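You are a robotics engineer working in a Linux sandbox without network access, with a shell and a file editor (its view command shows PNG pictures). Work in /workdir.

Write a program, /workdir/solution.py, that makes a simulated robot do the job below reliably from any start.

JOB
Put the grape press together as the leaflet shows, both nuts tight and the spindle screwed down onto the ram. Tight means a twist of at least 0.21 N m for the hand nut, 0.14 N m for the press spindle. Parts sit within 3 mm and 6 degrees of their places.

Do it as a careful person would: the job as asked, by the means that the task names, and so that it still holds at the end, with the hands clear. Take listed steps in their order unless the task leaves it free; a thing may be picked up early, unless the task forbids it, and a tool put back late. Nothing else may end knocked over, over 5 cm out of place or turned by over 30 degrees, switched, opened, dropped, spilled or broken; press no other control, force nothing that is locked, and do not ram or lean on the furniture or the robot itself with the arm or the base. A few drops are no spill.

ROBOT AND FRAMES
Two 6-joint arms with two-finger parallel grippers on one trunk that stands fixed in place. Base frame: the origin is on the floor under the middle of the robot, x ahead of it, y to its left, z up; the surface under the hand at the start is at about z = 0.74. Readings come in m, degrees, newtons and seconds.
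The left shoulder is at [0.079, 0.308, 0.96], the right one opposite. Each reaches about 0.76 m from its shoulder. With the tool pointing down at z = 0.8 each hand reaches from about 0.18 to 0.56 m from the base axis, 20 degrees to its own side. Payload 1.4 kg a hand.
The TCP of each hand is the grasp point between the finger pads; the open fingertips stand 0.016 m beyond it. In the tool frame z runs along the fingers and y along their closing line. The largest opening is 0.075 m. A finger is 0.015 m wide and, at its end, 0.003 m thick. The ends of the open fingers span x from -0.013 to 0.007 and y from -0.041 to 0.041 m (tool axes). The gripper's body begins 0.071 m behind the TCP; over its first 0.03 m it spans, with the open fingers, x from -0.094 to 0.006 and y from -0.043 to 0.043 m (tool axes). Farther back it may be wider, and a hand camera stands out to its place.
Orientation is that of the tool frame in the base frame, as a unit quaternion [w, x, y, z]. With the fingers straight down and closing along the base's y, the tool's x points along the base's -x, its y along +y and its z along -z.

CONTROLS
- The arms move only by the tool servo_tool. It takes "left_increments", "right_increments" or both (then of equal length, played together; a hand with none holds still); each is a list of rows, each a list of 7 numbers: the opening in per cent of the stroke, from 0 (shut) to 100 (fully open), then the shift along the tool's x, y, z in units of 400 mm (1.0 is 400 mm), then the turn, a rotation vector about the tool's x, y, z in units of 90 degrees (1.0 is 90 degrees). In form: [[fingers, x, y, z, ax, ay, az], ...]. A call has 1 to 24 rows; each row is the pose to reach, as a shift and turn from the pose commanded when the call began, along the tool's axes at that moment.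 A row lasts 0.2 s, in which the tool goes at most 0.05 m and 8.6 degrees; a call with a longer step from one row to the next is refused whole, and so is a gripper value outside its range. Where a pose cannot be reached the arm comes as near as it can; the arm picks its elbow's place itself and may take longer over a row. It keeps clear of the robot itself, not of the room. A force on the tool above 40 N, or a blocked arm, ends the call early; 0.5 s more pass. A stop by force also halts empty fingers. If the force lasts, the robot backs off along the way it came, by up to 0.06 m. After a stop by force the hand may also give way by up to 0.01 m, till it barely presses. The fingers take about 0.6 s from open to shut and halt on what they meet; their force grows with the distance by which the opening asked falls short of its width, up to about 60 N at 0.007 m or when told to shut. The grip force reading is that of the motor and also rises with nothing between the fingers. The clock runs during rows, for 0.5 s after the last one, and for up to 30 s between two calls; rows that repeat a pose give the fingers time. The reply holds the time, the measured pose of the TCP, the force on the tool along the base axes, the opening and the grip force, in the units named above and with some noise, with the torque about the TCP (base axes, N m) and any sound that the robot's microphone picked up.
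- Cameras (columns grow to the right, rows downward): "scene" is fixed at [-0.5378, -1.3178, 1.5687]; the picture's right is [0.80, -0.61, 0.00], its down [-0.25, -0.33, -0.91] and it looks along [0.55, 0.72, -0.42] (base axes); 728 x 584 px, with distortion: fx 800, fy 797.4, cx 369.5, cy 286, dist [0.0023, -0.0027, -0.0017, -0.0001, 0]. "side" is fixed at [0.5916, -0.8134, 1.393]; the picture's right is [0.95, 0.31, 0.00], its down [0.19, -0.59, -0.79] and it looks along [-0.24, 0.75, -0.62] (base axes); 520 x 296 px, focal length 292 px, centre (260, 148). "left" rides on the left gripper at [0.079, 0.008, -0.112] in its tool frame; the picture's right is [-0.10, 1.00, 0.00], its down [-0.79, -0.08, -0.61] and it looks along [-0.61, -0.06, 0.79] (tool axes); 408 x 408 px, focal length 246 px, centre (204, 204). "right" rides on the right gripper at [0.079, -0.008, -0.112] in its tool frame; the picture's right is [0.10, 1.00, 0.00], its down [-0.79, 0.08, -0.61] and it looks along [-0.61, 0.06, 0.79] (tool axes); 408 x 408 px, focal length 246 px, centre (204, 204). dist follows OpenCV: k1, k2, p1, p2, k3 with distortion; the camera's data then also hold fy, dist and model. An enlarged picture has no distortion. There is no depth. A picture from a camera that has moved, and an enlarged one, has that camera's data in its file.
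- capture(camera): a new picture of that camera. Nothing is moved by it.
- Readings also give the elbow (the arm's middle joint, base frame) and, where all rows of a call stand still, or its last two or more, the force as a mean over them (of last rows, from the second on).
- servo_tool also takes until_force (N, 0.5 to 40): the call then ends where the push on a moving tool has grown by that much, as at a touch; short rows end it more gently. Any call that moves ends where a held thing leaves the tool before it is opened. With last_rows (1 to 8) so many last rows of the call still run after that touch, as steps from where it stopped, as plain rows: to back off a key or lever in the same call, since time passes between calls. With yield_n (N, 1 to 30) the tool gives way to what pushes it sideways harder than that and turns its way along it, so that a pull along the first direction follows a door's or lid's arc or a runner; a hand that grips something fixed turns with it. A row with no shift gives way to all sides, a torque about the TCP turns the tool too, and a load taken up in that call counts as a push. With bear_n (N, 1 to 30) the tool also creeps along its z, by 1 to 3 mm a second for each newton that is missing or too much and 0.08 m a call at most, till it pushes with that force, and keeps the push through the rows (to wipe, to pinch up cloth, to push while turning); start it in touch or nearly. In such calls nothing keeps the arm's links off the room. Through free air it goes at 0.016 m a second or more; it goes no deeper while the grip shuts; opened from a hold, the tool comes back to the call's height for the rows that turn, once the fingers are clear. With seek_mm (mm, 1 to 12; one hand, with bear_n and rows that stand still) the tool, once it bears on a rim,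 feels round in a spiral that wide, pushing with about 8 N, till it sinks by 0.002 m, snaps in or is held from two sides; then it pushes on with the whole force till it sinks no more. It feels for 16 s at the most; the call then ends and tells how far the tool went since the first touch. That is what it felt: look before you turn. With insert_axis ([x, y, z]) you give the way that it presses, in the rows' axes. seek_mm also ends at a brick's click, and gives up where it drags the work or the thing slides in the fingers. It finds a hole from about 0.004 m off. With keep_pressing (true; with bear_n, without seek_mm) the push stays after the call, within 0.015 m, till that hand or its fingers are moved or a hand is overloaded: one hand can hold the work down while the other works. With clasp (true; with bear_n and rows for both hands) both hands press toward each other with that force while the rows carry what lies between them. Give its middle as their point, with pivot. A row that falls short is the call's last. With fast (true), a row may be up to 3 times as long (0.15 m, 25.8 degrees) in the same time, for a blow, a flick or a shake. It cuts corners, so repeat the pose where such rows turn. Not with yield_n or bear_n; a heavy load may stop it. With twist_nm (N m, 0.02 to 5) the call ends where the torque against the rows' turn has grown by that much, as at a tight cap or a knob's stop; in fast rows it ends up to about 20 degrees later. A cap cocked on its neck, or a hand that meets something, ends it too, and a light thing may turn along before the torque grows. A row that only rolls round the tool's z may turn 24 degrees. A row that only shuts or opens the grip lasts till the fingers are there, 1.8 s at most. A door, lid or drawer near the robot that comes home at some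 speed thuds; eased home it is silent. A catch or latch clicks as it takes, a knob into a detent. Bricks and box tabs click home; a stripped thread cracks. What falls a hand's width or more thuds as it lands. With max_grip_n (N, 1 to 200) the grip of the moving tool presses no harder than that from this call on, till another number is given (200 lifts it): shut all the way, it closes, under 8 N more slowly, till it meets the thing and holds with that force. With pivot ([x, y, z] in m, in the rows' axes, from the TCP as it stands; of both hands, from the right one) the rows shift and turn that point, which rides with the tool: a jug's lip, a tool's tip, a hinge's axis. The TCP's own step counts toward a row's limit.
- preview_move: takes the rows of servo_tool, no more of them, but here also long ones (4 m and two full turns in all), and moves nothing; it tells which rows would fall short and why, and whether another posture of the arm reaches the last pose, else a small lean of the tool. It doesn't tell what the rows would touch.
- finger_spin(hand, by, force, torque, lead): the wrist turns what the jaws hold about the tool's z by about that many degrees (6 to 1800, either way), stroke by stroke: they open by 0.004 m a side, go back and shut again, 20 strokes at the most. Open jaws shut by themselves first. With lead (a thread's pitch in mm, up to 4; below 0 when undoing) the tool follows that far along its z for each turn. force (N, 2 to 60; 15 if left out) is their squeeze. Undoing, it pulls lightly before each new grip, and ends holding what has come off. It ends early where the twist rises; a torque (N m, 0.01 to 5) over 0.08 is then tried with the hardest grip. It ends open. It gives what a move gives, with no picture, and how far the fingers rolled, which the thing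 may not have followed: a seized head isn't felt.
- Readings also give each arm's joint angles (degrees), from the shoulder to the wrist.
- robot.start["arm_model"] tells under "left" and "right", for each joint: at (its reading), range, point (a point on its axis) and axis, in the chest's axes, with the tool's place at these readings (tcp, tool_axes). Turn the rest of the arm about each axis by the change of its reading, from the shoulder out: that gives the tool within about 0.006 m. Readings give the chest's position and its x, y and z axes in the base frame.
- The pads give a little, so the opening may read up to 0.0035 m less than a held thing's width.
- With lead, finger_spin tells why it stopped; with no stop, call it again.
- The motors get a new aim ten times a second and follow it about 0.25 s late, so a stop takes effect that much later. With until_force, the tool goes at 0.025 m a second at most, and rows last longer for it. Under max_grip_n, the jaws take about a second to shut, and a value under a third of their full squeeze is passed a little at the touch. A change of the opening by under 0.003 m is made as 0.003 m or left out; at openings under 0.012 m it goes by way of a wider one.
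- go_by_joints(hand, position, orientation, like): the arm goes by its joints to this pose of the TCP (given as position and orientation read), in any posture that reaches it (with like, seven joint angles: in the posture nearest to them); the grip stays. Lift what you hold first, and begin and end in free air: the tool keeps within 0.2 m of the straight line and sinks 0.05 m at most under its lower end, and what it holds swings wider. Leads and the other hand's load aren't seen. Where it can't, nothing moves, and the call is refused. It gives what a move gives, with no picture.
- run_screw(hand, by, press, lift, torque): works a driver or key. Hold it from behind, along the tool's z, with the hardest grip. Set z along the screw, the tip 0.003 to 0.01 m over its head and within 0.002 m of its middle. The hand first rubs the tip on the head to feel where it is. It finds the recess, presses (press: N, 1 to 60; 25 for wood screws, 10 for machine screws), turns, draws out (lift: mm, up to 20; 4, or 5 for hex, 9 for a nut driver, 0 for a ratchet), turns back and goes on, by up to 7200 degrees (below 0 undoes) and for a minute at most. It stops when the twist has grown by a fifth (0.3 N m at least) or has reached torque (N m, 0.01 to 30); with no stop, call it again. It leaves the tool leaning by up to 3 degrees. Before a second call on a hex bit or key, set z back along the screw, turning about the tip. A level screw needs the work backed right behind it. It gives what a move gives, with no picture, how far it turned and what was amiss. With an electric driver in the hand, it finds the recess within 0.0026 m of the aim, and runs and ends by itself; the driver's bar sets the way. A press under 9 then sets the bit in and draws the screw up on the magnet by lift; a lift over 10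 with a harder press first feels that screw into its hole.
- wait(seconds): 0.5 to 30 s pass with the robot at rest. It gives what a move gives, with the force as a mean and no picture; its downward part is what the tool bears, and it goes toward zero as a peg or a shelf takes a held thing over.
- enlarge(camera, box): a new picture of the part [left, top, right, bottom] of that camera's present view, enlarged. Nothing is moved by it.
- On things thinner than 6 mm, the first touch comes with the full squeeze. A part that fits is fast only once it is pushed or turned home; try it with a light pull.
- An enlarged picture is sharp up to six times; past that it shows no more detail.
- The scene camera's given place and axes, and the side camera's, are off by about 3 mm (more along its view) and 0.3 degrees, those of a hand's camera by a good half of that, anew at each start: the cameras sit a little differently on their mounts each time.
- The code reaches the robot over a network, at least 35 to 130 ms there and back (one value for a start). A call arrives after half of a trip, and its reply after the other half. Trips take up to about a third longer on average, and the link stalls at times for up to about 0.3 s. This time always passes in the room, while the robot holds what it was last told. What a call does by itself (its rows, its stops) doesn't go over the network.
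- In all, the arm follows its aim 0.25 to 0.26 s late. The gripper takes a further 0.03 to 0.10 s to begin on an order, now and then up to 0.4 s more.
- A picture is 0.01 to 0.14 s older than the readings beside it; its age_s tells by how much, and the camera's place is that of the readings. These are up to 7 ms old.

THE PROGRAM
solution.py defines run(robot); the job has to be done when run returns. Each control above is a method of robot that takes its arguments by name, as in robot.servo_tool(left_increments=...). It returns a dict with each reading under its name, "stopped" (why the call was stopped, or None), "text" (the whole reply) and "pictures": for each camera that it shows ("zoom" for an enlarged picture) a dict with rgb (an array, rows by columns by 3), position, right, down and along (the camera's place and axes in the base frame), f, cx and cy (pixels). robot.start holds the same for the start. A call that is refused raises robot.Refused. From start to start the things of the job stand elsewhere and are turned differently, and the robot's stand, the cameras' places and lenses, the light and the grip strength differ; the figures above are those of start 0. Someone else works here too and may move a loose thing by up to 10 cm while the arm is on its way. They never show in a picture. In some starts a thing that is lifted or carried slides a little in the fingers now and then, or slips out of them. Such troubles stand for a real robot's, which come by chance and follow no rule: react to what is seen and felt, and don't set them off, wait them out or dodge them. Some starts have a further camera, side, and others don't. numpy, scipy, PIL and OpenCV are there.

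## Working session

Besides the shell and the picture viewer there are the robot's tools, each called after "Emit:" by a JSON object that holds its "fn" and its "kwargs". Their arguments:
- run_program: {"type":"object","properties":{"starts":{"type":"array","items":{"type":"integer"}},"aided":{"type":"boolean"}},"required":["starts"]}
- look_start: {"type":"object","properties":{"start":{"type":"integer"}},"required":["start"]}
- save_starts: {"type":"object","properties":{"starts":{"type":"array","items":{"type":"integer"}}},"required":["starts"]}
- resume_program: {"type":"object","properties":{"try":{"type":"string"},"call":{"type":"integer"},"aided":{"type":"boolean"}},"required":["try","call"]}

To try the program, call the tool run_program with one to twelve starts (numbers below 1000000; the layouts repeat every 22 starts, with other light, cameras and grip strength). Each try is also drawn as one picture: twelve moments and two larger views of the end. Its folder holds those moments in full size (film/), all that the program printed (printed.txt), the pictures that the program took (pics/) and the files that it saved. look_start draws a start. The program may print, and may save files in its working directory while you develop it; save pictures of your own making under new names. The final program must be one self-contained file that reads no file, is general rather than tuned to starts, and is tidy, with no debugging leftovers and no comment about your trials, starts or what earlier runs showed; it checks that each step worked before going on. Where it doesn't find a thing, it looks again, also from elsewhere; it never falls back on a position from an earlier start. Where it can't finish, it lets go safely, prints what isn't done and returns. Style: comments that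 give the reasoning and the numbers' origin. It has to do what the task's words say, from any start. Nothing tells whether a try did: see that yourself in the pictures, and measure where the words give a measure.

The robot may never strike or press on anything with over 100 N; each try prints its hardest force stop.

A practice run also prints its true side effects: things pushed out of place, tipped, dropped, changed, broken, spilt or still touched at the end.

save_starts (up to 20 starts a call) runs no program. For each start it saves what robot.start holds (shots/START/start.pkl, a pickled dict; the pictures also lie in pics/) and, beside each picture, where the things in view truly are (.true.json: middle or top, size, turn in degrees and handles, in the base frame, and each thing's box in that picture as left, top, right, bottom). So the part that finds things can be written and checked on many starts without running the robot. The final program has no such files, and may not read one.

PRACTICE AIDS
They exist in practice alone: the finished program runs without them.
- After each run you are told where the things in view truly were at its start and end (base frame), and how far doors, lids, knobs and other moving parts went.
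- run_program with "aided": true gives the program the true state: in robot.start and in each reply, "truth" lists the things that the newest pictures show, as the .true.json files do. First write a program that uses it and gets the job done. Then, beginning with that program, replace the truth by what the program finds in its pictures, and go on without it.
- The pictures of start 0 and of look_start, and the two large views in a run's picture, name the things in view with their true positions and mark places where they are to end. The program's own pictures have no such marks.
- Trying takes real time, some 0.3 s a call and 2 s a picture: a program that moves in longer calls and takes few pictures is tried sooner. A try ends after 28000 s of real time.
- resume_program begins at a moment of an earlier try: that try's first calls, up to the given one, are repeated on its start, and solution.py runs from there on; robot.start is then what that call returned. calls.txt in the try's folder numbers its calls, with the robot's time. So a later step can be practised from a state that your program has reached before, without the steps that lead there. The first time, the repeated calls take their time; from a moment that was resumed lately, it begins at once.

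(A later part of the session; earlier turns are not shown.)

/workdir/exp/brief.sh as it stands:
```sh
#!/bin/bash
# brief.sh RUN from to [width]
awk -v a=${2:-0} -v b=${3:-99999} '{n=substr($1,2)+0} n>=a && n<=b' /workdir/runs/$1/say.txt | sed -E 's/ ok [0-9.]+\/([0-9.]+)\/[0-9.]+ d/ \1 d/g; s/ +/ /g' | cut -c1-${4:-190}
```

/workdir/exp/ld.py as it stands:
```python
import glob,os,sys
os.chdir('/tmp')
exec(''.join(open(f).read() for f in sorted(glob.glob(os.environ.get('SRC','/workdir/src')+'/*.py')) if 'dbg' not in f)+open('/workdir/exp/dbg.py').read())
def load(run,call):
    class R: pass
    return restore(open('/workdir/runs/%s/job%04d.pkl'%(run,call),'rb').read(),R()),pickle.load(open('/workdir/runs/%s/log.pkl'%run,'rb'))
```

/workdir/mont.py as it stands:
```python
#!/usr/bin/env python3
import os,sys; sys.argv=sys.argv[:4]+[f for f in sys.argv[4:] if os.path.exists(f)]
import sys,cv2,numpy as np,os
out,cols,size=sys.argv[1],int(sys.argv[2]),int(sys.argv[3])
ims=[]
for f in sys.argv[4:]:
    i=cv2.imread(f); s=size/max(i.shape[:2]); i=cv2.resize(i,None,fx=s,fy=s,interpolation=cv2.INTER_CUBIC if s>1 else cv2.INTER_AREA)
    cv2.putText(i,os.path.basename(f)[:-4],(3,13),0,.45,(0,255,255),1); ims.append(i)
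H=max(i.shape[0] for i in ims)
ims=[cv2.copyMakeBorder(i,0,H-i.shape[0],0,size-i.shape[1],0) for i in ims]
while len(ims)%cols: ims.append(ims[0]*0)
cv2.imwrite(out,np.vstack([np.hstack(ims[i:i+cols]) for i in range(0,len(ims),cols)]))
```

```bash
cd /workdir; ls runs/040_start78/ov03[0-4]*; python3 mont.py mine/m.png 2 600 runs/040_start78/ov0331.jpg runs/040_start78/ov0332.jpg; exp/brief.sh 040_start78 0 57 150; sed -n 175,420p src/g_world.py
```

```text
runs/040_start78/ov0303.jpg
runs/040_start78/ov0304.jpg
runs/040_start78/ov0307.jpg
runs/040_start78/ov0308.jpg
runs/040_start78/ov0311.jpg
runs/040_start78/ov0312.jpg
runs/040_start78/ov0317.jpg
runs/040_start78/ov0318.jpg
runs/040_start78/ov0321.jpg
runs/040_start78/ov0322.jpg
runs/040_start78/ov0327.jpg
runs/040_start78/ov0328.jpg
runs/040_start78/ov0331.jpg
runs/040_start78/ov0332.jpg
runs/040_start78/ov0341.jpg
runs/040_start78/ov0342.jpg
runs/040_start78/ov0344.jpg
runs/040_start78/ov0345.jpg
runs/040_start78/ov0348.jpg
runs/040_start78/ov0349.jpg
[1] travel 1 (-1.6 1.1 2.5|0.8 0.6 -0.2)
[2] travel 1 (-1.3 -2.2 0.5|-0.8 0.5 0.0)
[4] travel 2 (-2.4 0.3 -0.7|-0.1 1.0 0.4)
[7] confirm pan True 0.74/0.92/0.97 z 0.94/0.95 e0.92 [409. 134. 825.] tilt 0 [-0.9 1.7 0. ] 
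[8] confirm leaflet False 1.00/0.71/0.84 z 0.53/0.84 e0.39 [352. 316. 873.] tilt 60 [-320.3 111.9 0.1] 
[9] confirm leaflet False 0.84/0.67/0.86 z 0.50/0.81 e0.41 [446. 43. 873.] tilt 60 [-225.8 -160.9 -0.2] 
[10] confirm basket half True 1.00/0.92/0.99 z 0.96/0.97 e0.96 [435. 329. 782.] tilt 0 [3.9 1.8 0. ] 
[11] confirm parts holder True 0.93/0.88/0.88 z 0.88/0.85 e0.84 [ 442. -120. 762.] tilt 0 [-3.1 0.1 1.7] 
[12] confirm spacer holder False 0.90/0.78/0.98 z 0.57/0.93 e0.45 [651. 399. 767.] tilt 0 [ 411. -160.1 2.5] 
[13] confirm spacer holder False 0.95/0.83/0.89 z 0.77/0.82 e0.72 [656. 276. 768.] tilt 0 [ 415.8 -282.8 2.9] 
[14] confirm spacer holder False 0.96/0.73/0.98 z 0.62/0.94 e0.50 [643. 334. 766.] tilt 0 [ 403.5 -225.4 1. ] 
[15] confirm spacer holder False 1.00/0.68/0.97 z 0.57/0.94 e0.35 [664. 336. 767.] tilt 0 [ 424.1 -223.2 2.2] 
[16] confirm spacer holder False 1.00/0.69/0.92 z 0.59/0.84 e0.57 [805. 351. 769.] tilt 0 [ 565.2 -207.6 4.1] 
[17] confirm spindle False 0.82/0.67/0.96 z 0.58/0.93 e0.41 [ 587. -187. 757.] tilt 73 [ 34.2 -81.1 0. ] 
[18] confirm nut True 1.00/0.99/0.99 z 0.85/0.99 e0.83 [ 366. -169. 748.] tilt 0 [-3.2 -0.4 -0.7] 
[19] confirm nut True 1.00/0.97/0.99 z 0.89/0.99 e0.88 [209. 126. 749.] tilt 0 [ 0.6 3. -0.2] 
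[20] confirm staple True 0.78/0.99/0.99 z 0.97/0.98 e0.94 [ 271. -198. 759.] tilt 0 [-3.6 1.1 -0.3] 
[21] confirm staple True 0.91/0.96/0.95 z 1.00/0.98 e0.99 [ 303. -228. 758.] tilt 0 [-3. 0.5 -0.7] 
[22] travel 1 (-0.6 -1.6 -0.8|0.0 0.6 -0.6)
[25] confirm leaflet True 0.93/1.00/0.99 z 1.00/0.99 e1.00 [672. 206. 873.] tilt 60 [-0.3 1.7 -0. ] 
[26] travel 1 (2.5 -0.7 1.7|0.1 -0.5 -0.1)
[29] confirm spindle False 1.00/0.79/0.90 z 0.58/0.86 e0.50 [ 586. -149. 756.] tilt 73 [ 33.3 -42.6 -0.5] 
[30] travel 1 (-1.7 -0.2 0.7|-0.3 0.5 0.4)
[33] confirm crossbar True 0.92/0.97/0.94 z 0.96/0.93 e0.95 [ 205. -186. 752.] tilt 0 [1.4 0.9 0.9] 
[34] confirm spindle True 1.00/0.95/0.99 z 0.85/0.99 e0.84 [ 549. -106. 755.] tilt 71 [-3.9 -0.5 -1.7] 
[35] travel 1 (0.1 1.1 -1.7|0.5 -0.0 -0.2)
[38] confirm ram True 1.00/0.98/1.00 z 0.92/0.99 e0.89 [ 364. -342. 791.] tilt 0 [-6.7 -0.2 1.3] 
[39] travel 1 (1.1 -2.4 -3.9|0.2 0.8 0.2)
[42] travel 1 (-0.4 -1.8 1.1|-0.2 0.1 -0.5)
[45] confirm basket half True 1.00/0.93/0.99 z 0.96/0.99 e0.95 [467. 501. 782.] tilt 1 [ 0.9 -1.2 0.3] 
[46] confirm strainer dish False 1.00/0.65/0.97 z 0.02/0.97 e0.00 [860. 522. 747.] tilt 0 [632.1 146.1 -1.2] 
[47] travel 1 (-1.2 0.8 -1.7|0.0 0.5 0.4)
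[50] confirm spacer holder False 0.89/0.71/0.99 z 0.30/0.99 e0.19 [881. 514. 764.] tilt 0 None 
[51] travel 1 (0.7 -0.6 1.4|0.1 -0.4 -0.3)
[54] confirm strainer dish True 0.71/0.75/0.98 z 1.00/0.97 e0.00 [226. 376. 749.] tilt 0 [-1.6 -0. 0.7] 
[55] confirm spacer holder True 1.00/0.91/0.99 z 0.90/0.98 e0.88 [240. 560. 768.] tilt 0 [0.4 0.6 2.7] 
[56] confirm spacer tube True 0.93/0.92/0.96 z 0.92/0.96 e0.85 [274. 571. 813.] tilt 1 [1.3 0.4 1. ] 
[57] confirm spacer tube True 0.92/0.90/0.95 z 0.97/0.95 e0.96 [208. 547. 813.] tilt 0 [1.2 1.4 1. ] 
[57] SURVEY missing []
[57] SURVEY missing []
[57] GOAL strainer dish
[57] SURVEY missing []
[57] PICK left strainer dish at [226.6 375.7 748.5] cost 0.0 t=154
    def sitter(self, socket):
        return next((thing for thing in self.known() if thing.socket is socket), None)

    def grasp(self, hand, thing, grip):
        """The pads bring a part to their middle and square it up; along them it stays where it was."""
        error = min((step_to(thing.place.pose @ S @ grip.pose, hand.pose) for S in thing.kind.turns), key=norm)
        squared = error * [0, 1, 0, 1, 0, 1]
        self.trodden.append(apply(thing.pose, thing.shape.skin))
        thing.home, thing.taken = thing.socket or thing.place, grip
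        thing.lost_at, thing.perched, thing.misses = None, False, 0
        self.belief.attach(thing, hand)
        thing.local, thing.socket = moved(UPRIGHT, squared) @ thing.local, None
        doubt = spread(1, (2.5, 2, 2.5)) + np.outer(squared, squared) / 3
        self.belief.loosen(thing, along_own(thing.pose, doubt, hand.pose))
        hand.arm.carry(thing.kind.mass, apply(thing.local, thing.shape.middle))

    def release(self, thing, place):
        self.belief.attach(thing, place.owner)
        thing.socket = place if place.owner else None
        self.belief.loosen(thing, spread(1.5, 1.5))

    def bed(self, thing, place):
        """A part that seems to lie on its seat lies flat on it. That leaves the pictures only two axes to tell."""
        miss = place.miss(thing) * [0, 0, 1, 1, 1, 0]
        if place.owner and abs(miss[2]) < 5 * MM and norm(miss[3:]) < 5 * DEG:
            weight = np.diag([0, 0, 1, 1, 1, 0]) @ np.linalg.inv(spread(0.4, 0.5))
            self.belief.fuse(thing, place.owner, moved(thing.local, -miss), weight)

    def lose(self, thing):
        self.leads.append(thing.middle)
        self.strays.append(thing.kind)
        self.thorough = thing.strayed = True
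        thing.misses += not thing.held
        if thing.held:
            # A part that slips out tells nothing against the place that it was bound for.
            del thing.setbacks[-1:]
        if thing.lost_at is None and thing.kind.mass:
            thing.lost_at = thing.middle
        self.belief.attach(thing, None)
        thing.found, thing.socket = False, None

    # --- pictures

    def picture(self, camera, points=None):
        """A new View: the whole picture, or enlarged to the given points in the base frame."""
        if points is None:
            picture = self.robot.capture(camera=camera.name)["pictures"][camera.name]
        else:
            whole, points = camera.whole, apply(inv(camera.pose), points)
            pixels = np.clip(whole.project(points), 0, whole.size)
            low, high = pixels.min(axis=0), pixels.max(axis=0)
            least = max(1 / 6, whole.focal / max(points[:, 2].mean(), 0.1) / FINEST)
            size = np.floor(whole.size * np.clip(((high - low) / whole.size).max(), least, 1))
            corner = np.round(np.clip((low + high - size) / 2, 0, whole.size - size))
            box = [int(v) for v in (*corner, *(corner + size))]
            picture = self.robot.enlarge(camera=camera.name, box=box)["pictures"]["zoom"]
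        # The camera's place has more digits than the hand's reading.
        arm = camera.parent.arm
        arm.read = camera_pose(picture) @ inv(camera.given)
        arm.q = arm.joints(arm.read)
        for hand in self.hands:
            hand.age()
        return View.of(picture, camera.balance)

    def robot_balls(self, camera):
        """The balls of both arms in a camera's frame, without those round the camera itself."""
        centres, radii = map(np.concatenate, zip(*(hand.arm.balls(hand.q, hand.arm.opening) for hand in self.hands)))
        centres = apply(inv(camera.pose), centres)
        ahead = centres[:, 2] > radii + 0.012
        return centres[ahead], radii[ahead] + 0.8 * MM

    def cover(self, camera, shape, pose, but):
        """A test of which points (camera's frame) on a shape are hidden by the robot or by other things."""
        middle, to_camera = apply(pose, shape.middle), inv(camera.pose)

        def in_the_way(centres, radii):
            along = np.clip(centres @ middle / (middle @ middle), 0, 1)
            return lengths(centres - along[..., None] * middle) < radii + shape.radius + 0.03

        centres, radii = self.robot_balls(camera)
        near = in_the_way(centres, radii)
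        centres, radii = centres[near], radii[near]
        solids = [(thing.shape, to_camera @ thing.pose) for thing in self.things
                  if thing is not but and (thing.known or (thing.found and thing.root is but))]
        solids = [(s, inv(T)) for s, T in solids if in_the_way(apply(T, s.middle), s.extent)]
        solids.append((self.trunk[0], inv(to_camera @ self.trunk[1])))

        def hidden(points):
            along = np.clip(points @ centres.T / (points ** 2).sum(axis=1)[:, None], 0, 1)
            covered = (lengths(centres - along[..., None] * points[:, None]) < radii).any(axis=1)
            for solid, T in solids:
                covered |= solid.hides(apply(T, points), T[:3, 3])
            return covered
        return hidden

    def behind_trunk(self, hand, tools, point):
        """Whether the robot's trunk hides a point from the hand's camera, for a pose of the tool or a stack of them."""
        eyes = (tools @ self.cameras[hand].local)[..., None, :3, 3]
        sight = point + np.linspace(0.1, 0.95, 12)[:, None] * (eyes - point)
        return self.trunk[0].distance(apply(inv(self.trunk[1]), sight)).min(axis=-1) < 5 * MM

    def in_sight(self, hand, tool, thing):
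        """Whether, from this pose of the tool, the things round about leave most of a thing free to be seen."""
        points, eye = apply(thing.pose, thing.shape.skin[:30]), (tool @ self.cameras[hand].local)[:3, 3]
        hidden = np.zeros(len(points), bool)
        for other in self.known():
            if other.root is not thing.root and norm(other.middle - eye) < norm(thing.middle - eye) + other.shape.extent:
                hidden |= other.shape.hides(apply(inv(other.pose), points), apply(inv(other.pose), eye))
        return hidden.mean() < 0.3 and not self.behind_trunk(hand, tool, thing.middle)

    def fit(self, view, camera, thing, extra=0, near=None):
        """The best Fit of a thing, searched for as widely as it is in doubt and by `extra` more, or just `near` a pose."""
        guess, shape = inv(camera.pose) @ thing.pose, thing.shape
        doubt = self.belief.doubt_between(thing, camera) + extra
        start, reach = (guess, None) if near is None else (near, 1.5 * MM)
        hidden = self.cover(camera, shape, start, thing)
        if thing.kind is DISH and view.focal / norm(start[:3, 3]) > 800:     # its holes are then 3 pixels wide
            return SieveFit(view, shape, guess, doubt, hidden, start)
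        unrolled = np.diag([1, 1, 1, 1, 1, 0.01 if thing.kind.round else 1])
        lobed = thing.kind.round and thing.kind.period and doubt[5, 5] > (5 * DEG) ** 2
        rolls = np.arange(-2, 2) * thing.kind.period / 4 * DEG if lobed else [0]
        fits = [Fit(view, shape, guess, doubt, hidden, pose @ turn(Z * roll), reach)
                for pose, roll in itertools.product(variants(view, shape, start, unrolled @ doubt @ unrolled), rolls)]
        return max(fits, key=lambda fit: fit.merit)

    def take(self, fit, frame, camera):
        """Takes a Fit into the filter, unless it is too poor for what it claims. True if it was taken."""
        # Shapes and edges are true only to tenths of a mm, and less in depth.
        middle = shift(*fit.shape.middle)
        sight = (inv(middle) @ inv(fit.pose))[:3, 3]
        floor = spread(0.15, 0.15 + 0.02 / fit.shape.radius)
        floor[:3, :3] += np.outer(sight, sight) * (0.002 + 0.12 * MM / fit.shape.radius) ** 2
        soften = np.linalg.inv(np.eye(6) + fit.weight @ along_own(UPRIGHT, floor, middle))
        weight = soften @ fit.weight
        step = step_to(inv(camera.pose) @ frame.pose, fit.pose)
        surprise = step @ np.linalg.solve(np.eye(6) + weight @ self.belief.doubt_between(frame, camera), weight) @ step
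        if surprise > 25 and isinstance(frame, Thing):
            # Five times the doubt: either the fit is wrong, or the thing has moved and the arm mustn't be blamed for it.
            if norm(sight) > 0.3 and not (fit.sure and fit.share > 0.6):
                return False
            step = adjoint(inv(middle)) @ step
            self.belief.loosen(frame, frame.play(norm(step[:3]) / MM, norm(step[3:]) / DEG))
        self.belief.fuse(frame, camera, fit.pose, weight, soften @ fit.pull)
        return True

    def track(self, view, camera, thing):
        """Measures a thing in a picture. True if it was seen, False if it is plainly gone, else None."""
        points = apply(inv(camera.pose) @ thing.pose, thing.shape.skin)
        if not (view.inside(view.project(points)) & (points[:, 2] > 0.02)).any():
            return None
        fit = self.fit(view, camera, thing, spread(0.7, 0.5))
        if thing.kind is DISH and not isinstance(fit, SieveFit):
            return None
        plain = fit.share > 0.6 or (thing.held and fit.share > 0.25)
        near = norm(points.mean(axis=0)) < 0.38
        if (plain and not fit.sure) or (near and fit.share > 0.25 and fit.support < 0.63):
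            wider = self.fit(view, camera, thing, thing.play(6, 7) + spread(0.7, 0.5))
            fit = wider if wider.merit > fit.merit + 0.1 and wider.support > 0.85 else fit
        if thing.kind in (TUBE, BAR) and near and not thing.socket and fit.support > 0.63 and fit.ends < 0.7:
            # When a long part is off along itself, its sides go on fitting; only its ends and holes tell.
            along = Z if thing.kind is TUBE else X
            slid = max((self.fit(view, camera, thing, spread(1 + 11 * along, 0.5), fit.pose @ shift(*along * mm * MM))
                        for mm in range(-24, 25, 4)), key=lambda other: other.ends + other.support)
            fit = slid if slid.ends > max(0.6, fit.ends + 0.2) and slid.support > fit.support + 0.03 else fit
        # A few scraps of outline are easily matched with the wrong edges.
        if fit.pixels > 50 and fit.support > 0.63 + 0.17 * ramp(fit.share, 0.45, 0.25) and fit.colour > (0.3 if fit.support > 0.9 else 0.55):
            return self.take(fit, thing, camera) or None
        return False if plain and near and fit.merit < 0.85 and fit.support < 0.63 else None

    def see_fingers(self, view, camera):
        """Finds how the camera truly sits on its hand, from the fingers in its picture."""
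        hand, shape = camera.parent, fingers_shape(camera.parent.arm.opening)
        guess = inv(camera.local)
        solids = [(thing.shape, inv(thing.pose) @ camera.pose) for thing in self.known()]
        fit = Fit(view, shape, guess, self.belief.doubt_between(hand, camera) + spread(0.3, 0.1),
                  lambda points: np.any([s.hides(apply(T, points), T[:3, 3]) for s, T in solids] + [points[:, 2] < 0], axis=0))
        if fit.support > 0.7 and fit.share > 0.7:
            self.take(fit, hand, camera)

    def look(self, hand, things=(), closely=None):
        """Measures all that the hand's camera shows, then `things` again, enlarged to the points `closely`.

        Returns those of them that were seen. Loose things that are plainly gone are forgotten.
        """
        camera = self.cameras[hand]
        view = self.picture(camera)
        if not any(thing.held for thing in self.things):
            self.see_fingers(view, camera)
        seen = set()
        for thing in self.known():
            # The same view errs the same way again, so older pictures mustn't outweigh the newest.
            self.belief.loosen(thing, thing.play(0.2, 0.2) if thing.held else thing.play(0.1, 0.03))
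            found = self.track(view, camera, thing)
            seen |= {thing} if found else set()
            if found is False and not thing.held and not thing.socket:
                self.lose(thing)
        if closely is not None:
            view = self.picture(camera, closely)
            seen |= {thing for thing in things if thing.known and self.track(view, camera, thing)}
            for thing in things:
                if thing.kind is NUT and thing.known and thing.strayed and not thing.socket:
                    self.check_side(view, camera, thing, thing in seen)
        return seen

    def check_side(self, view, camera, nut, seen):
        """A nut that has fallen is easily taken the wrong way round. If it was, that is put right, and is Trouble."""
        pose, before = inv(camera.pose) @ nut.pose, nut.local
        facing = unit(inv(pose)[:3, 3])[2]
        flipped = before @ turn(X * math.pi, Z * (NUT_COLLAR + 5.5) * MM)      # about the middle of its lobes
        if abs(facing) < 0.53:
            # From the side, the collar shows in the outline.
            support = self.fit(view, camera, nut, spread(1.5, 3)).support
            nut.local = flipped
            wrong = self.fit(view, camera, nut, spread(1.5, 3)).support > max(support + 0.12, 0.7)
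        else:
            # Black on black, it shows only as relief: the shade bends by 0.1 or more from mm to mm, on the top by 0.05 at most.
            face = Z * (NUT_HEIGHT if facing > 0 else NUT_COLLAR)
            rays = np.array([[face + r * radial(angle) for r in range(6, 13)] for angle in range(0, 360, 3)]) * MM
            pixels = np.round(view.project(apply(pose, rays))).astype(int)
            wrong = seen and view.inside(pixels).all()
            if wrong:
                shades = view.tones.mean(axis=2)[pixels[..., 1], pixels[..., 0]].reshape(24, 5, -1).mean(axis=1)
                wrong = (np.median(np.abs(np.diff(shades, 2)).max(axis=1)) > 0.075) == (facing > 0)
        nut.local = flipped if wrong else before
        if wrong:
            self.belief.loosen(nut, spread(2.5, 4))
            raise Trouble("the nut lies the other way round")

    # --- searching

    def clashes(self, kind, pose, camera):
        """Whether a thing at this pose would lie inside a known one, or mostly behind them."""
        points, eye = apply(pose, kind.shape.spots[:80]), camera.pose[:3, 3]
        inside, behind = np.zeros((2, len(points)), bool)
        for other in self.known():
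            T = inv(other.pose)
            if norm(other.middle - pose[:3, 3]) < other.shape.extent + 2 * kind.shape.radius + 0.2:
                inside |= other.shape.distance(apply(T, points)) < 1.5 * MM
                behind |= other.shape.hides(apply(T, points), apply(T, eye))
                if other.kind is kind and kind in (STAPLE, NUT) and self.thorough:
                    # Seen end on, these are plain enough to fit on a piece of their twin, so in front of that counts too.
                    inside |= other.shape.hides(apply(T, points + 0.3 * (points - eye)), apply(T, eye))
        return inside.mean() > 0.15 or behind.mean() > 0.6

    def likely(self, view, camera, kind, cells, pitch):
        """Those of the cells (base frame) that the picture shows with some of the kind's colour.
```

View /workdir/mine/m.png

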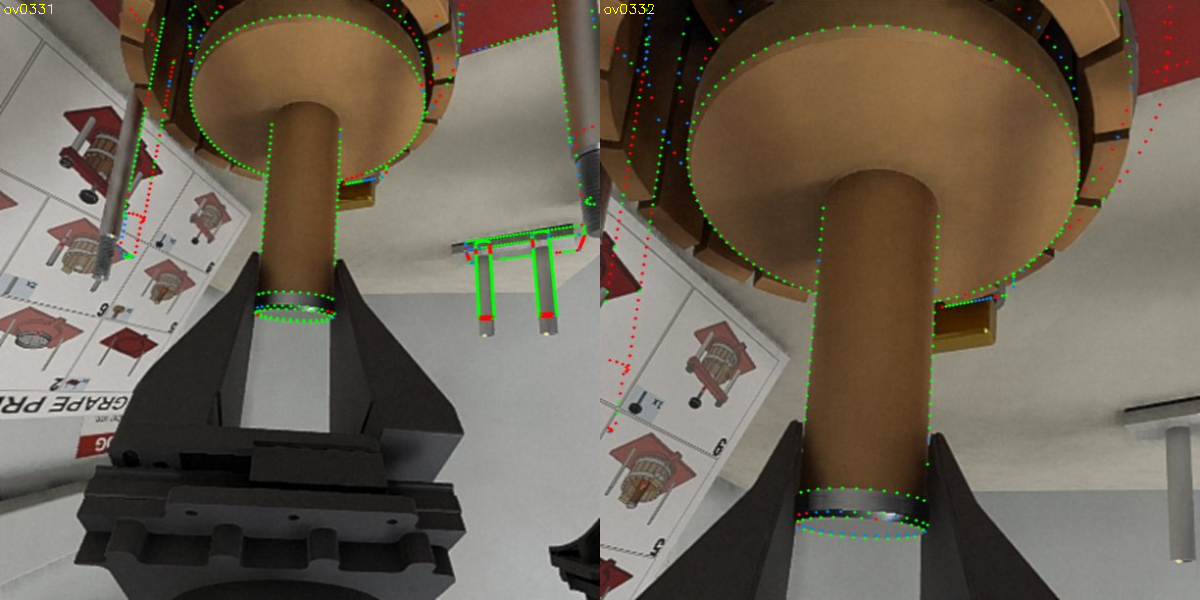

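```bash
cd /workdir; exp/brief.sh 040_start72 330 470 170 | grep -v "travel\|SURVEY"; cat exp/stap2.py | head -30
```

```text
[333] settle (3.0 -1.4 -0.1|-0.2 -0.0 -0.2) 5 (-0.7 -0.2 -0.7|-0.1 0.0 0.2)
[338] study stap 0.89 d1.6, z:stap 0.95 d0.6 tilt1
[338] held (-13.3 -0.0 17.3|136.9 0.0 116.8) open 31.0 tilt 50
[338] PUT left staple pan [566. 238.2 808.3] t=504
[342] study stap 0.98 d0.1, z:stap 0.93 d0.1 miss(-1.3 3.9 45.7|1.0 0.0 0.1) err[ 0.4 1.8 -1.6] t2
[345] settle (4.3 -0.1 6.5|-0.1 -1.1 0.0) 2 (-1.3 0.0 -2.7|0.1 0.3 0.0)
[347] study pan no 0.00/0.00/0.00 d0.0, stap 0.97 d0.1, z:stap 0.98 d0.1 miss(0.7 -1.0 36.0|0.0 0.2 0.0) err[ 1. 2.1 -1.4] t1
[350] creep [ 0. -0. 8.] 3 lag -0.1 (-0.1 0.6 -0.1|-0.0 -0.0 -0.0)
[352] study pan no 0.00/0.00/0.00 d0.0, stap 0.97 d0.1, z:stap 0.98 d0.1 miss(0.8 0.5 24.7|0.3 0.2 -0.2) err[ 1. 1.8 -1.7] t1
[359] creep [ 0. 0.3 23.8] 7 lag -0.8 (-0.4 -0.6 -0.8|-0.0 0.2 -0.1)
[361] study pan no 0.00/0.00/0.00 d0.0, stap no 0.20/1.00/0.53 d0.0, z:stap 0.93 d0.2 miss(1.7 1.0 -0.1|0.3 -0.0 0.3) err[ 2.2 1.1 -1.5] t1
[362] settle (0.9 -1.6 1.2|-0.0 -0.3 -0.3) 1 (-0.3 -0.2 -0.3|0.0 0.0 0.3)
[366] study pan no 0.00/0.00/0.00 d0.0, stap 0.95 d1.4, z:stap 0.99 d0.5 miss(1.0 0.0 0.3|-0.4 0.1 -1.0) err[ 0.8 2. -1.1] t0
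[367] GOAL staple
[369] PICK right staple at [ 493.1 -241.5 758.8] cost 2.0 t=539
[373] study stap 0.91 d0.0, z:stap 0.98 d0.1 tilt0
[374] settle (-0.8 1.1 0.0|0.1 0.4 -0.1) 0 (-0.8 1.1 0.0|0.1 0.4 -0.1)
[376] study stap 0.92 d0.1, z:stap 0.95 d0.1 tilt0
[376] settle (-0.2 -0.1 0.2|0.2 0.2 -0.2) 0 (-0.2 -0.1 0.2|0.2 0.2 -0.2)
[385] creep [-10.7 -22. 20.6] 9 lag -0.1 (0.6 0.4 0.6|-0.1 -0.1 0.2)
[385] settle (-0.6 -0.4 -0.6|0.1 0.1 -0.2) 0 (-0.6 -0.4 -0.6|0.1 0.1 -0.2)
[390] study stap 1.00 d0.6, z:stap 0.91 d0.2 tilt2
[390] held (-2.9 0.3 0.4|0.8 -0.3 -1.4) open 10.8 tilt 50
[390] PUT right staple pan [413.2 226.7 808.5] t=562
[395] study pan 0.92 d1.0, stap 0.98 d0.1, z:pan 1.00 d0.1, z:stap 0.94 d0.1 miss(-3.1 1.0 40.1|0.2 1.2 -0.6) err[-0.8 -0. -0.2] t1
[396] settle (-1.5 0.9 -0.2|0.1 0.4 0.1) 0 (-1.5 0.9 -0.2|0.1 0.4 0.1)
[398] study pan 0.94 d2.0, stap 0.98 d0.1, z:pan 0.96 d0.0, z:stap 0.97 d0.2 miss(1.6 0.4 32.8|-0.3 0.3 -0.2) err[-1.3 0.1 -0.6] t1
[401] creep [ 0. -0. 8.] 3 lag -1.0 (0.6 0.1 -1.0|-0.1 -0.0 0.0)
[403] study pan 0.96 d2.7, stap 0.98 d0.1, z:pan 0.91 d0.1, z:stap 0.95 d0.1 miss(3.1 1.4 25.4|-0.0 0.1 0.2) err[-1.6 0.1 -1. ] t0
[409] settle (1.2 -2.4 -0.4|0.1 0.0 -0.2) 6 (1.3 -0.2 5.1|0.3 -0.1 -0.1)
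[411] study pan 0.91 d1.2, stap 0.99 d0.1, z:pan 0.80 d0.2, z:stap 0.94 d0.0 miss(0.6 1.1 19.0|0.3 0.3 -0.1) err[-2.3 -0.2 -0.3] t0
[417] settle (0.5 -0.3 5.9|0.3 -0.3 0.1) 6 (0.6 -0.2 1.1|0.2 0.1 0.0)
[419] study pan 0.97 d1.0, stap 0.97 d0.1, z:pan 0.86 d0.1, z:stap 0.93 d0.1 miss(1.1 0.1 25.6|-0.1 0.1 -0.2) err[-2.8 -0.4 -0.8] t0
[426] creep [-0.4 0.5 23.8] 7 lag 1.5 (0.4 0.7 1.5|0.2 -0.2 -0.0)
[428] study pan 0.90 d0.9, stap 0.96 d0.1, z:pan no 0.10/0.71/0.96 d0.0, z:stap 0.94 d0.1 miss(1.6 0.3 3.3|-0.1 0.1 -0.0) err[-2.2 0.4 -0.1] t0
[433] settle (0.5 -1.6 -2.1|0.1 0.1 0.0) 5 (-0.3 -0.3 -0.8|-0.1 -0.0 -0.2)
[437] study pan 0.95 d2.2, stap 0.95 d1.5, z:pan no 0.09/0.78/0.96 d0.0, z:stap 1.00 d0.2 miss(0.2 0.9 1.5|-0.3 -0.8 -0.0) err[-0.6 -0.3 0.1] t0
[442] PICK left staple at [412.6 228.2 827.3] cost 0.0 t=618
[445] study stap 0.89 d0.6, z:stap 0.93 d0.4 tilt0
[446] settle (-0.3 -0.4 0.0|-0.4 0.3 0.4) 0 (-0.3 -0.4 0.0|-0.4 0.3 0.4)
[448] study stap 0.95 d0.1, z:stap 0.92 d0.2 tilt0
[448] settle (-0.5 -0.3 0.0|-0.4 0.3 0.4) 0 (-0.5 -0.3 0.0|-0.4 0.3 0.4)
[455] settle (0.6 -1.8 1.0|-0.5 -0.0 0.1) 6 (-1.0 -0.3 -1.3|0.2 0.4 -0.1)
[456] PUT left staple pan [413.9 226.8 808.2] t=633
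[458] study pan 0.93 d2.6, stap 1.00 d1.9, z:pan 0.88 d0.1, z:stap 1.00 d0.2 miss(-1.5 -0.4 1.1|-0.9 0.4 -0.2) err[-1.3 -0.1 -1.3] t0
[459] creep [-0.2 -1.2 -0.1] 1 lag -0.6 (0.6 0.5 -0.4|-0.1 -0.1 0.1)
[461] study pan 0.94 d0.7, stap 1.00 d0.0, z:pan 0.85 d0.1, z:stap 1.00 d0.1 miss(0.0 -0.9 1.0|-0.1 0.3 0.0) err[-0.8 0.6 -1.4] t0
[463] settle (-0.8 -0.3 0.2|0.3 0.1 -0.0) 2 (-0.2 0.4 0.2|0.1 0.0 0.1)
[467] study pan 0.92 d1.2, stap 0.92 d0.9, z:pan 0.83 d0.1, z:stap 0.96 d0.4 miss(0.5 -0.6 0.2|-0.4 -0.2 0.4) err[-0.1 0.1 -1.2] t0
[470] study pan 0.96 d1.2, dish 1.00 d0.2, z:pan 0.98 d0.1, z:dish 1.00 d0.0 miss(1.0 0.1 -0.2|-0.0 -0.1 0.0) err[ 0. 0.6 -0.7] t0
[470] DISH False 1.0 0.9 1.6
[470] GOAL ram
[470] PICK left ram at [377.9 -19.5 789.9] cost 0.1 t=643
# est vs truth of halves and staples, at GOAL <what>
exec(open('/workdir/exp/ld.py').read())
import re
E={'h':[],'s':[],'d':[]}
for run in sys.argv[2:]:
    txt=open('/workdir/runs/%s/say.txt'%run).read(); m=re.search(r'\[(\d+)\] GOAL '+sys.argv[1],txt)
    if not m: continue
    call=int(m[1]); job,_=load(run,call); w=job.world; P=inv(w.one(PAN).pose)
    st,ev=pickle.load(open('/workdir/runs/%s/events.pkl'%run,'rb')); T={}
    for e in ev:
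        if e['call']>call: break
        for t in e['truth']:
            if t['name']=='press pan': a=np.radians(t['yaw']); R=np.array([[np.cos(a),-np.sin(a)],[np.sin(a),np.cos(a)]]); pan=np.array(t['centre'][:2])+R@[0,0.014],R,t['yaw']
        for t in e['truth']:
            if 'pan' not in dir(): break
            o=pan[1].T@(np.array(t['centre'][:2])-pan[0])*1000; z=t['centre'][2]; y=(t['yaw']-pan[2]+90)%180-90
            if t['name']=='brass staple' and abs(z-.828)<.0012 and np.hypot(*o)<90: T['s',np.sign(o[1])]=np.r_[o,y]
            if t['name']=='basket half' and abs(z-.795)<.0012 and np.hypot(*o)<45: T['h',np.sign(o[0])]=np.r_[o,y]
            if t['name']=='strainer dish' and abs(z-.761)<.0012 and np.hypot(*o)<45: T['d',0]=np.r_[o,0]
    out=[]
    for kind,k,ax in ((HALF,'h',0),(STAPLE,'s',1),(DISH,'d',0)):
        for t in w.all(kind):
            if not t.socket or t.root is not w.one(PAN): continue
            o=apply(P,centre(kind,t.pose))[:2]*1000; y=(yaw_of(P@t.pose)/DEG+90)%180-90; key=(k,np.sign(o[ax])*(k!='d'))
            if key in T:
                d=np.r_[o,y*(k!='d')]-T[key]; E[k].append(np.r_[d,key[1]]); out.append('%s%+d %s'%(k,key[1],' '.join('%4.1f'%x for x in d)))
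    print(run,' | '.join(sorted(out)))
for k,v in E.items():
    if v: v=np.array(v); print(k,'mean',v.mean(0).round(2),'signed',(v*v[:,3:]).mean(0).round(2),'std',np.round(v.std(0),2).tolist())
```

```bash
cd /workdir; exp/brief.sh 040_start90 480 600 170 | grep -v "travel\|SURVEY"; exp/brief.sh 040_start71 480 510 170 | grep -v "travel\|SURVEY"
```

```text
[480] settle (0.5 -1.0 1.7|-0.4 -0.5 -0.1) 0 (0.5 -1.0 1.7|-0.4 -0.5 -0.1)
[482] study pan 0.95 d2.3, stap 0.97 d0.0, z:pan 0.97 d0.2, z:stap 0.91 d0.1 miss(-0.0 -1.6 31.6|-0.3 -0.4 0.1) err[-0.8 -0.8 -0.8] t1
[485] creep [ 0. -0. 8.] 3 lag -1.1 (-0.2 0.4 -1.1|0.3 -0.1 -0.1)
[487] study pan 0.88 d1.3, stap 0.97 d0.0, z:pan 0.94 d0.1, z:stap 0.92 d0.1 miss(0.5 -1.8 23.8|-0.3 -0.1 -0.1) err[-1.2 -0.1 -1.6] t0
[492] settle (0.6 -1.6 1.2|-0.4 -0.1 0.1) 5 (0.0 -0.4 0.3|-0.0 -0.1 -0.2)
[499] creep [ 0.3 0.1 23.8] 7 lag -0.6 (-0.5 0.4 -0.6|0.2 0.3 -0.2)
[501] study pan 0.81 d1.4, stap 0.97 d0.1, z:pan no 0.11/0.77/0.96 d0.0, z:stap 1.00 d0.1 miss(0.6 -1.2 0.7|-0.1 -0.2 -0.0) err[-2.1 -0.6 -0.6] t1
[502] settle (0.4 -1.1 0.4|-0.2 -0.1 0.0) 1 (-0.2 0.0 0.3|0.0 -0.2 0.1)
[506] study pan 0.91 d1.5, stap 0.88 d1.9, z:pan 0.84 d0.2, z:stap 0.91 d0.1 miss(-0.4 1.8 0.8|-0.2 1.2 -1.1) err[-0.4 0.7 -0.6] t0
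[507] PICK left staple at [554.8 229.2 827.3] cost 1.7 t=674
[511] study stap 0.89 d0.5, z:stap 0.88 d1.1 tilt0
[512] settle (1.4 0.3 1.3|-0.2 -0.2 0.3) 0 (1.4 0.3 1.3|-0.2 -0.2 0.3)
[514] study stap 0.88 d0.1, z:stap 0.92 d0.3 tilt0
[515] settle (2.3 1.0 0.9|-0.4 -0.3 0.8) 1 (-0.9 1.0 0.8|-0.1 0.0 0.5)
[519] settle (2.4 0.7 0.1|0.1 -0.5 -0.1) 3 (-0.1 -0.1 0.1|-0.0 0.0 0.0)
[520] PUT left staple pan [554.5 231.4 808.4] t=715
[522] study pan 0.89 d0.4, stap 0.95 d0.5, z:pan 0.90 d0.1, z:stap 0.99 d0.2 miss(-2.2 1.5 0.5|0.5 1.0 0.9) err[-2.3 0.1 -0.8] t0
[523] creep [ 1.3 -1.2 -0.7] 1 lag 0.5 (-0.0 -0.4 -0.6|-0.0 -0.1 0.2)
[525] study pan 0.90 d0.4, stap 0.97 d0.0, z:pan 0.87 d0.1, z:stap 1.00 d0.1 miss(-0.3 0.4 0.9|0.1 0.3 0.3) err[-2.7 -0.1 -1.4] t1
[529] study pan 0.88 d1.4, stap 0.83 d0.5, z:pan 0.89 d0.1, z:stap 1.00 d0.2 miss(-0.3 0.6 0.5|0.2 0.7 -0.1) err[-2.6 0.1 -0.9] t0
[529] GOAL staple
[531] PICK right staple at [697.5 -57.8 758.6] cost 0.5 t=735
[535] study stap 0.97 d0.0, z:stap 0.98 d0.1 tilt0
[538] settle (0.7 2.0 3.9|0.3 -0.3 0.2) 2 (-0.0 0.6 1.6|0.0 0.2 0.1)
[540] study stap 0.98 d0.2, z:stap 0.96 d0.1 tilt0
[540] settle (1.2 -0.3 3.3|0.1 -0.1 -0.0) 0 (1.2 -0.3 3.3|0.1 -0.1 -0.0)
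[549] creep [-20.7 -11. 21.8] 9 lag -0.8 (0.4 0.3 -0.7|-0.2 -0.1 -0.3)
[549] settle (-0.4 -0.3 0.7|0.2 0.1 0.3) 0 (-0.4 -0.3 0.7|0.2 0.1 0.3)
[554] study stap 0.97 d1.0, z:stap 0.96 d0.8 tilt0
[554] held (-14.4 0.4 14.9|133.8 -0.1 119.1) open 31.0 tilt 48
[554] PUT right staple pan [539.5 78.9 808.5] t=759
[558] study pan 0.99 d4.1, stap 0.89 d0.4, z:pan 0.93 d0.2, z:stap 0.97 d0.1 miss(-0.4 3.8 38.0|0.9 -0.8 -0.7) err[ 1. 0.7 -1.4] t2
[559] settle (-0.8 -0.5 1.3|0.3 0.1 0.2) 0 (-0.8 -0.5 1.3|0.3 0.1 0.2)
[561] study pan 0.98 d0.4, stap 0.91 d0.3, z:pan 0.95 d0.3, z:stap 0.98 d0.2 miss(-0.4 -1.0 31.9|0.2 0.2 -0.7) err[ 2. 0.2 -1.4] t1
[564] creep [0. 0. 8.] 3 lag 0.6 (-0.0 0.1 0.6|0.1 0.0 -0.0)
[566] study pan 0.98 d1.7, stap 0.95 d0.3, z:pan 0.97 d0.4, z:stap 0.97 d0.2 miss(2.5 -1.5 25.3|0.1 -0.1 0.2) err[ 1.7 0.4 -1.1] t1
[568] settle (1.8 -2.2 -0.3|0.1 -0.2 -0.2) 2 (-0.2 0.1 0.8|-0.1 0.2 0.2)
[570] study pan 0.98 d2.1, stap 0.93 d0.2, z:pan 0.94 d0.5, z:stap 0.98 d0.2 miss(1.3 -2.5 27.6|-0.3 0.4 0.1) err[ 1.5 0.7 -1.8] t0
[574] settle (0.9 -2.8 -2.5|-0.3 0.4 -0.1) 4 (-0.5 0.2 -1.2|-0.1 0.1 -0.0)
[576] study pan 0.98 d0.8, stap 0.95 d0.2, z:pan 0.94 d0.1, z:stap 0.97 d0.2 miss(0.4 -0.7 26.8|-0.1 0.0 -0.0) err[ 1.8 0.4 -1.5] t0
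[580] settle (0.0 -1.1 -1.8|-0.1 0.0 0.0) 4 (-0.3 0.1 -0.3|0.0 0.0 -0.0)
[587] creep [-0.3 -0.3 23.8] 7 lag -1.4 (0.6 1.0 -1.4|0.3 -0.3 0.1)
[589] study pan 0.97 d1.2, stap 0.95 d0.3, z:pan 0.98 d0.2, z:stap 0.92 d0.3 miss(-0.9 -0.8 -0.8|0.1 0.2 -0.1) err[ 1.5 0.4 -2.1] t0
[595] settle (-0.8 -0.8 1.9|0.1 0.2 0.1) 6 (-0.4 0.3 1.9|-0.1 0.1 0.1)
[599] study pan 0.98 d1.4, stap 0.96 d1.4, z:pan 0.95 d0.1, z:stap 0.99 d0.4 miss(-0.3 -0.3 0.3|0.3 0.4 0.2) err[ 1.2 0.7 -1.1] t0
[481] settle (1.2 -0.0 1.9|0.4 -0.6 0.0) 6 (0.6 1.6 1.1|0.4 -0.1 0.1)
[483] study pan 0.95 d1.0, stap 0.91 d0.1, z:pan 0.80 d0.1, z:stap 0.95 d0.1 miss(-0.9 1.1 24.8|0.4 0.3 -0.1) err[-1. 1.7 -1.5] t5
[489] settle (0.5 0.8 0.1|0.4 -0.4 0.1) 6 (-0.7 0.6 -0.6|-0.0 0.1 0.2)
[496] creep [-0.2 -0. 23.8] 7 lag -0.1 (0.0 -0.0 -0.1|0.3 -0.2 -0.1)
[498] study pan 0.94 d0.5, stap 0.98 d0.1, z:pan 0.94 d0.2, z:stap 0.98 d0.1 miss(-0.0 -0.1 1.6|0.1 -0.2 -0.3) err[-0.9 1.6 -1.7] t5
[502] study pan 0.93 d2.9, stap 0.87 d0.9, z:pan 0.95 d0.1, z:stap 0.95 d0.6 miss(0.3 -0.7 0.4|-0.1 0.2 0.6) err[-2.3 2.3 -1. ] t0
[509] study pan 0.93 d0.6, dish 1.00 d0.1, z:pan 0.88 d0.1, z:dish 1.00 d0.0 miss(2.0 0.6 -0.3|-0.0 -0.0 -0.0) err[-0.1 0.8 -0.8] t0
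[509] DISH False 2.1 1.0 0.7
[509] GOAL ram
[509] PICK left ram at [497.6 -96.1 790.1] cost 0.4 t=689
```

```bash
cd /workdir; cat > exp/fin.py <<'E'
# fin.py RUN... : final true offsets (mm) in the pan frame; the pan's pose is refined from the nuts within the rounding of the truth
import sys,pickle,numpy as np
rng=np.random.default_rng(0)
def judge(things):
    g=lambda n:[t for t in things if t['name']==n]
    pan=g('press pan')[0]; nuts=[t for t in g('hand nut') if abs(t['centre'][2]-.897)<.002]
    N=200000; a=np.radians(pan['yaw']+rng.uniform(-.5,.5,N)); ex=np.c_[np.cos(a),np.sin(a)]; ey=np.c_[-np.sin(a),np.cos(a)]
    o=np.array(pan['centre'][:2])*1000+rng.uniform(-.5,.5,(N,2))+14*ey; w=np.ones(N)
    for n in nuts:
        c=np.array(n['centre'][:2])*1000; s=np.sign((c-o[0])@ex[0]); d=np.abs(o+s*100*ex-c); w*=np.exp(-(np.maximum(d-.5,0)**2).sum(1)/2/.15**2)
    w/=w.sum(); o=w@o; a=w@a; R=np.array([[np.cos(a),-np.sin(a)],[np.sin(a),np.cos(a)]]); out={}
    for t in things:
        p=R.T@(np.array(t['centre'][:2])*1000-o); y=(t['yaw']-np.degrees(a)+90)%180-90; n=t['name']
        if n=='brass staple': out['st%+d'%np.sign(p[1])]=np.r_[p-[0,76.5*np.sign(p[1])],y,t['centre'][2]*1000-828]
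        if n=='basket half': out['h%+d'%np.sign(p[0])]=np.r_[p-[32.4*np.sign(p[0]),0],y,t['centre'][2]*1000-795]
        if n=='strainer dish': out['dish']=np.r_[p,0,t['centre'][2]*1000-761]
        if n=='press ram': out['ram']=np.r_[p,0,t['centre'][2]*1000-806]
        if n=='crossbar': out['bar']=np.r_[p,y,t['centre'][2]*1000-877]
        if n=='press spindle': out['spin']=np.r_[p,0,t['centre'][2]*1000-897]
        if n=='spacer tube': out['tu%+d'%np.sign(p[0])]=np.r_[p-[100*np.sign(p[0]),0],0,t['centre'][2]*1000-809]
        if n=='hand nut': out['nu%+d'%np.sign(p[0])]=np.r_[p-[100*np.sign(p[0]),0],0,t['centre'][2]*1000-897]
    return out
if __name__=='__main__':
  ALL={}
  for run in sys.argv[1:]:
    try: st,ev=pickle.load(open('/workdir/runs/%s/events.pkl'%run,'rb'))
    except Exception: continue
    last={}
    for e in ev:
        names={}
        for t in e['truth']: names.setdefault(t['name'],[]).append(t)
        for n,ts in names.items():
            if len(ts)>=len(last.get(n,[])): last[n]=ts
    things=[t for ts in last.values() for t in ts]
    if not any(t['name']=='press spindle' and abs(t['centre'][2]-.897)<.003 for t in things): continue
    o=judge(things)
    for k,v in o.items(): ALL.setdefault(k,[]).append(v)
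    print(run,' '.join('%s %.1f%s'%(k,np.hypot(*v[:2]),'!' if np.hypot(*v[:2])>2.7 else '') for k,v in sorted(o.items()) if k[:2] in('di','h+','h-','st','ra')))
  for k,v in sorted(ALL.items()): v=np.array(v); print(k,len(v),'mean',np.median(v,0).round(2),'std',v.std(0).round(2))
E
python3 exp/fin.py $(ls runs | grep ^040); python3 exp/fin.py $(ls runs | grep -E '^03[5-9]') | awk '/!/ || /mean/'
```

```text
040_start66 dish 0.3 h+1 0.8 h-1 0.5 ram 1.0 st+1 0.3 st-1 1.4
040_start69 dish 0.0 h+1 0.4 h-1 1.2 ram 0.0 st+1 1.1 st-1 0.5
040_start70 dish 0.1 h+1 0.3 h-1 0.2 ram 0.1 st+1 1.3 st-1 0.9
040_start71 dish 1.1 h+1 1.1 h-1 0.8 ram 0.9 st+1 1.6 st-1 1.9
040_start72 dish 1.5 h+1 0.1 h-1 1.4 ram 0.8 st+1 2.9! st-1 0.7
040_start73 dish 0.5 h+1 0.7 h-1 1.3 ram 1.2 st+1 0.4 st-1 1.2
040_start74 dish 1.0 h+1 1.1 h-1 0.4 ram 1.4 st+1 0.5 st-1 1.1
040_start75 dish 0.1 h+1 0.9 h-1 0.7 ram 1.5 st+1 0.6 st-1 1.6
040_start76 dish 1.5 h+1 0.8 h-1 0.6 ram 1.0 st+1 1.5 st-1 1.6
040_start78 dish 1.1 h+1 0.8 h-1 3.8! ram 1.0 st+1 1.5 st-1 3.1!
040_start79 dish 0.1 h+1 0.3 h-1 0.3 ram 0.1 st+1 1.0 st-1 0.9
040_start90 dish 1.4 h+1 1.0 h-1 0.4 ram 0.5 st+1 1.6 st-1 2.1
bar 12 mean [-0.44 -0.5  -0.19  0.  ] std [0.57 0.47 0.45 0.  ]
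dish 12 mean [-0.06 -0.01  0.    0.  ] std [0.75 0.52 0.   0.  ]
h+1 12 mean [-0.18 -0.19 -0.08  0.  ] std [0.43 0.61 0.45 0.  ]
h-1 12 mean [-0.15 -0.32  0.36  0.  ] std [0.84 0.98 0.47 0.  ]
nu+1 12 mean [ 0.   -0.08  0.    0.  ] std [0.27 0.27 0.   0.  ]
nu-1 12 mean [0. 0. 0. 0.] std [0.17 0.26 0.   0.  ]
ram 12 mean [-0.15  0.03  0.    0.  ] std [0.62 0.65 0.   0.  ]
spin 12 mean [-0.44 -0.5   0.    0.  ] std [0.57 0.47 0.   0.  ]
st+1 12 mean [-0.58 -0.5   0.76  0.  ] std [0.9  0.83 0.82 0.  ]
st-1 12 mean [-0.07  0.54  0.36  0.  ] std [0.92 1.13 0.73 0.  ]
tu+1 12 mean [-0.05 -0.08  0.    0.  ] std [0.57 0.69 0.   0.  ]
tu-1 12 mean [0.1  0.35 0.   0.  ] std [0.36 0.6  0.   0.  ]
035_start16 dish 1.7 h+1 2.3 h-1 3.0! ram 1.1 st+1 2.5 st-1 1.6
035_start2 dish 0.5 h+1 2.0 h-1 2.0 ram 0.8 st+1 4.2! st-1 1.5
036_start1 dish 0.6 h+1 0.6 h-1 1.7 ram 2.4 st+1 1.9 st-1 3.1!
036_start6 dish 0.4 h+1 3.6! h-1 0.9 ram 1.4 st+1 4.0! st-1 5.8!
036_start7 dish 1.5 h+1 2.0 h-1 3.4! ram 0.5 st+1 4.2! st-1 4.2!
037_start12 dish 0.9 h+1 0.8 h-1 2.3 ram 2.3 st+1 2.5 st-1 3.0!
038_start63 dish 0.3 h+1 1.1 h-1 1.3 ram 2.6 st+1 3.5! st-1 1.5
039_start51 dish 1.5 h+1 1.2 h-1 1.1 ram 0.9 st+1 3.0! st-1 1.7
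bar 37 mean [-0.19 -0.   -0.01  0.  ] std [0.8  0.82 0.37 0.  ]
dish 37 mean [-0.01  0.    0.    0.  ] std [0.7 0.8 0.  0. ]
h+1 37 mean [-0.28 -0.28 -0.05  0.  ] std [0.74 0.95 0.67 0.  ]
h-1 37 mean [ 0.12 -0.21 -0.    0.  ] std [0.82 1.27 0.64 0.  ]
nu+1 37 mean [-0.03  0.    0.    0.  ] std [0.27 0.24 0.   0.  ]
nu-1 37 mean [-0.05  0.14  0.    0.  ] std [0.22 0.22 0.   0.  ]
ram 37 mean [0.15 0.22 0.   0.  ] std [0.99 1.01 0.   0.  ]
spin 37 mean [-0.19 -0.    0.    0.  ] std [0.83 0.82 0.   0.  ]
st+1 37 mean [-0.   -0.08 -0.7   0.  ] std [1.24 1.56 3.36 0.  ]
st-1 37 mean [ 0.   -0.1  -0.64  0.  ] std [1.35 1.25 3.56 0.  ]
tu+1 37 mean [-0.29  0.07  0.    0.  ] std [0.52 0.54 0.   0.  ]
tu-1 37 mean [0.02 0.16 0.   0.  ] std [0.61 0.61 0.   0.  ]
```

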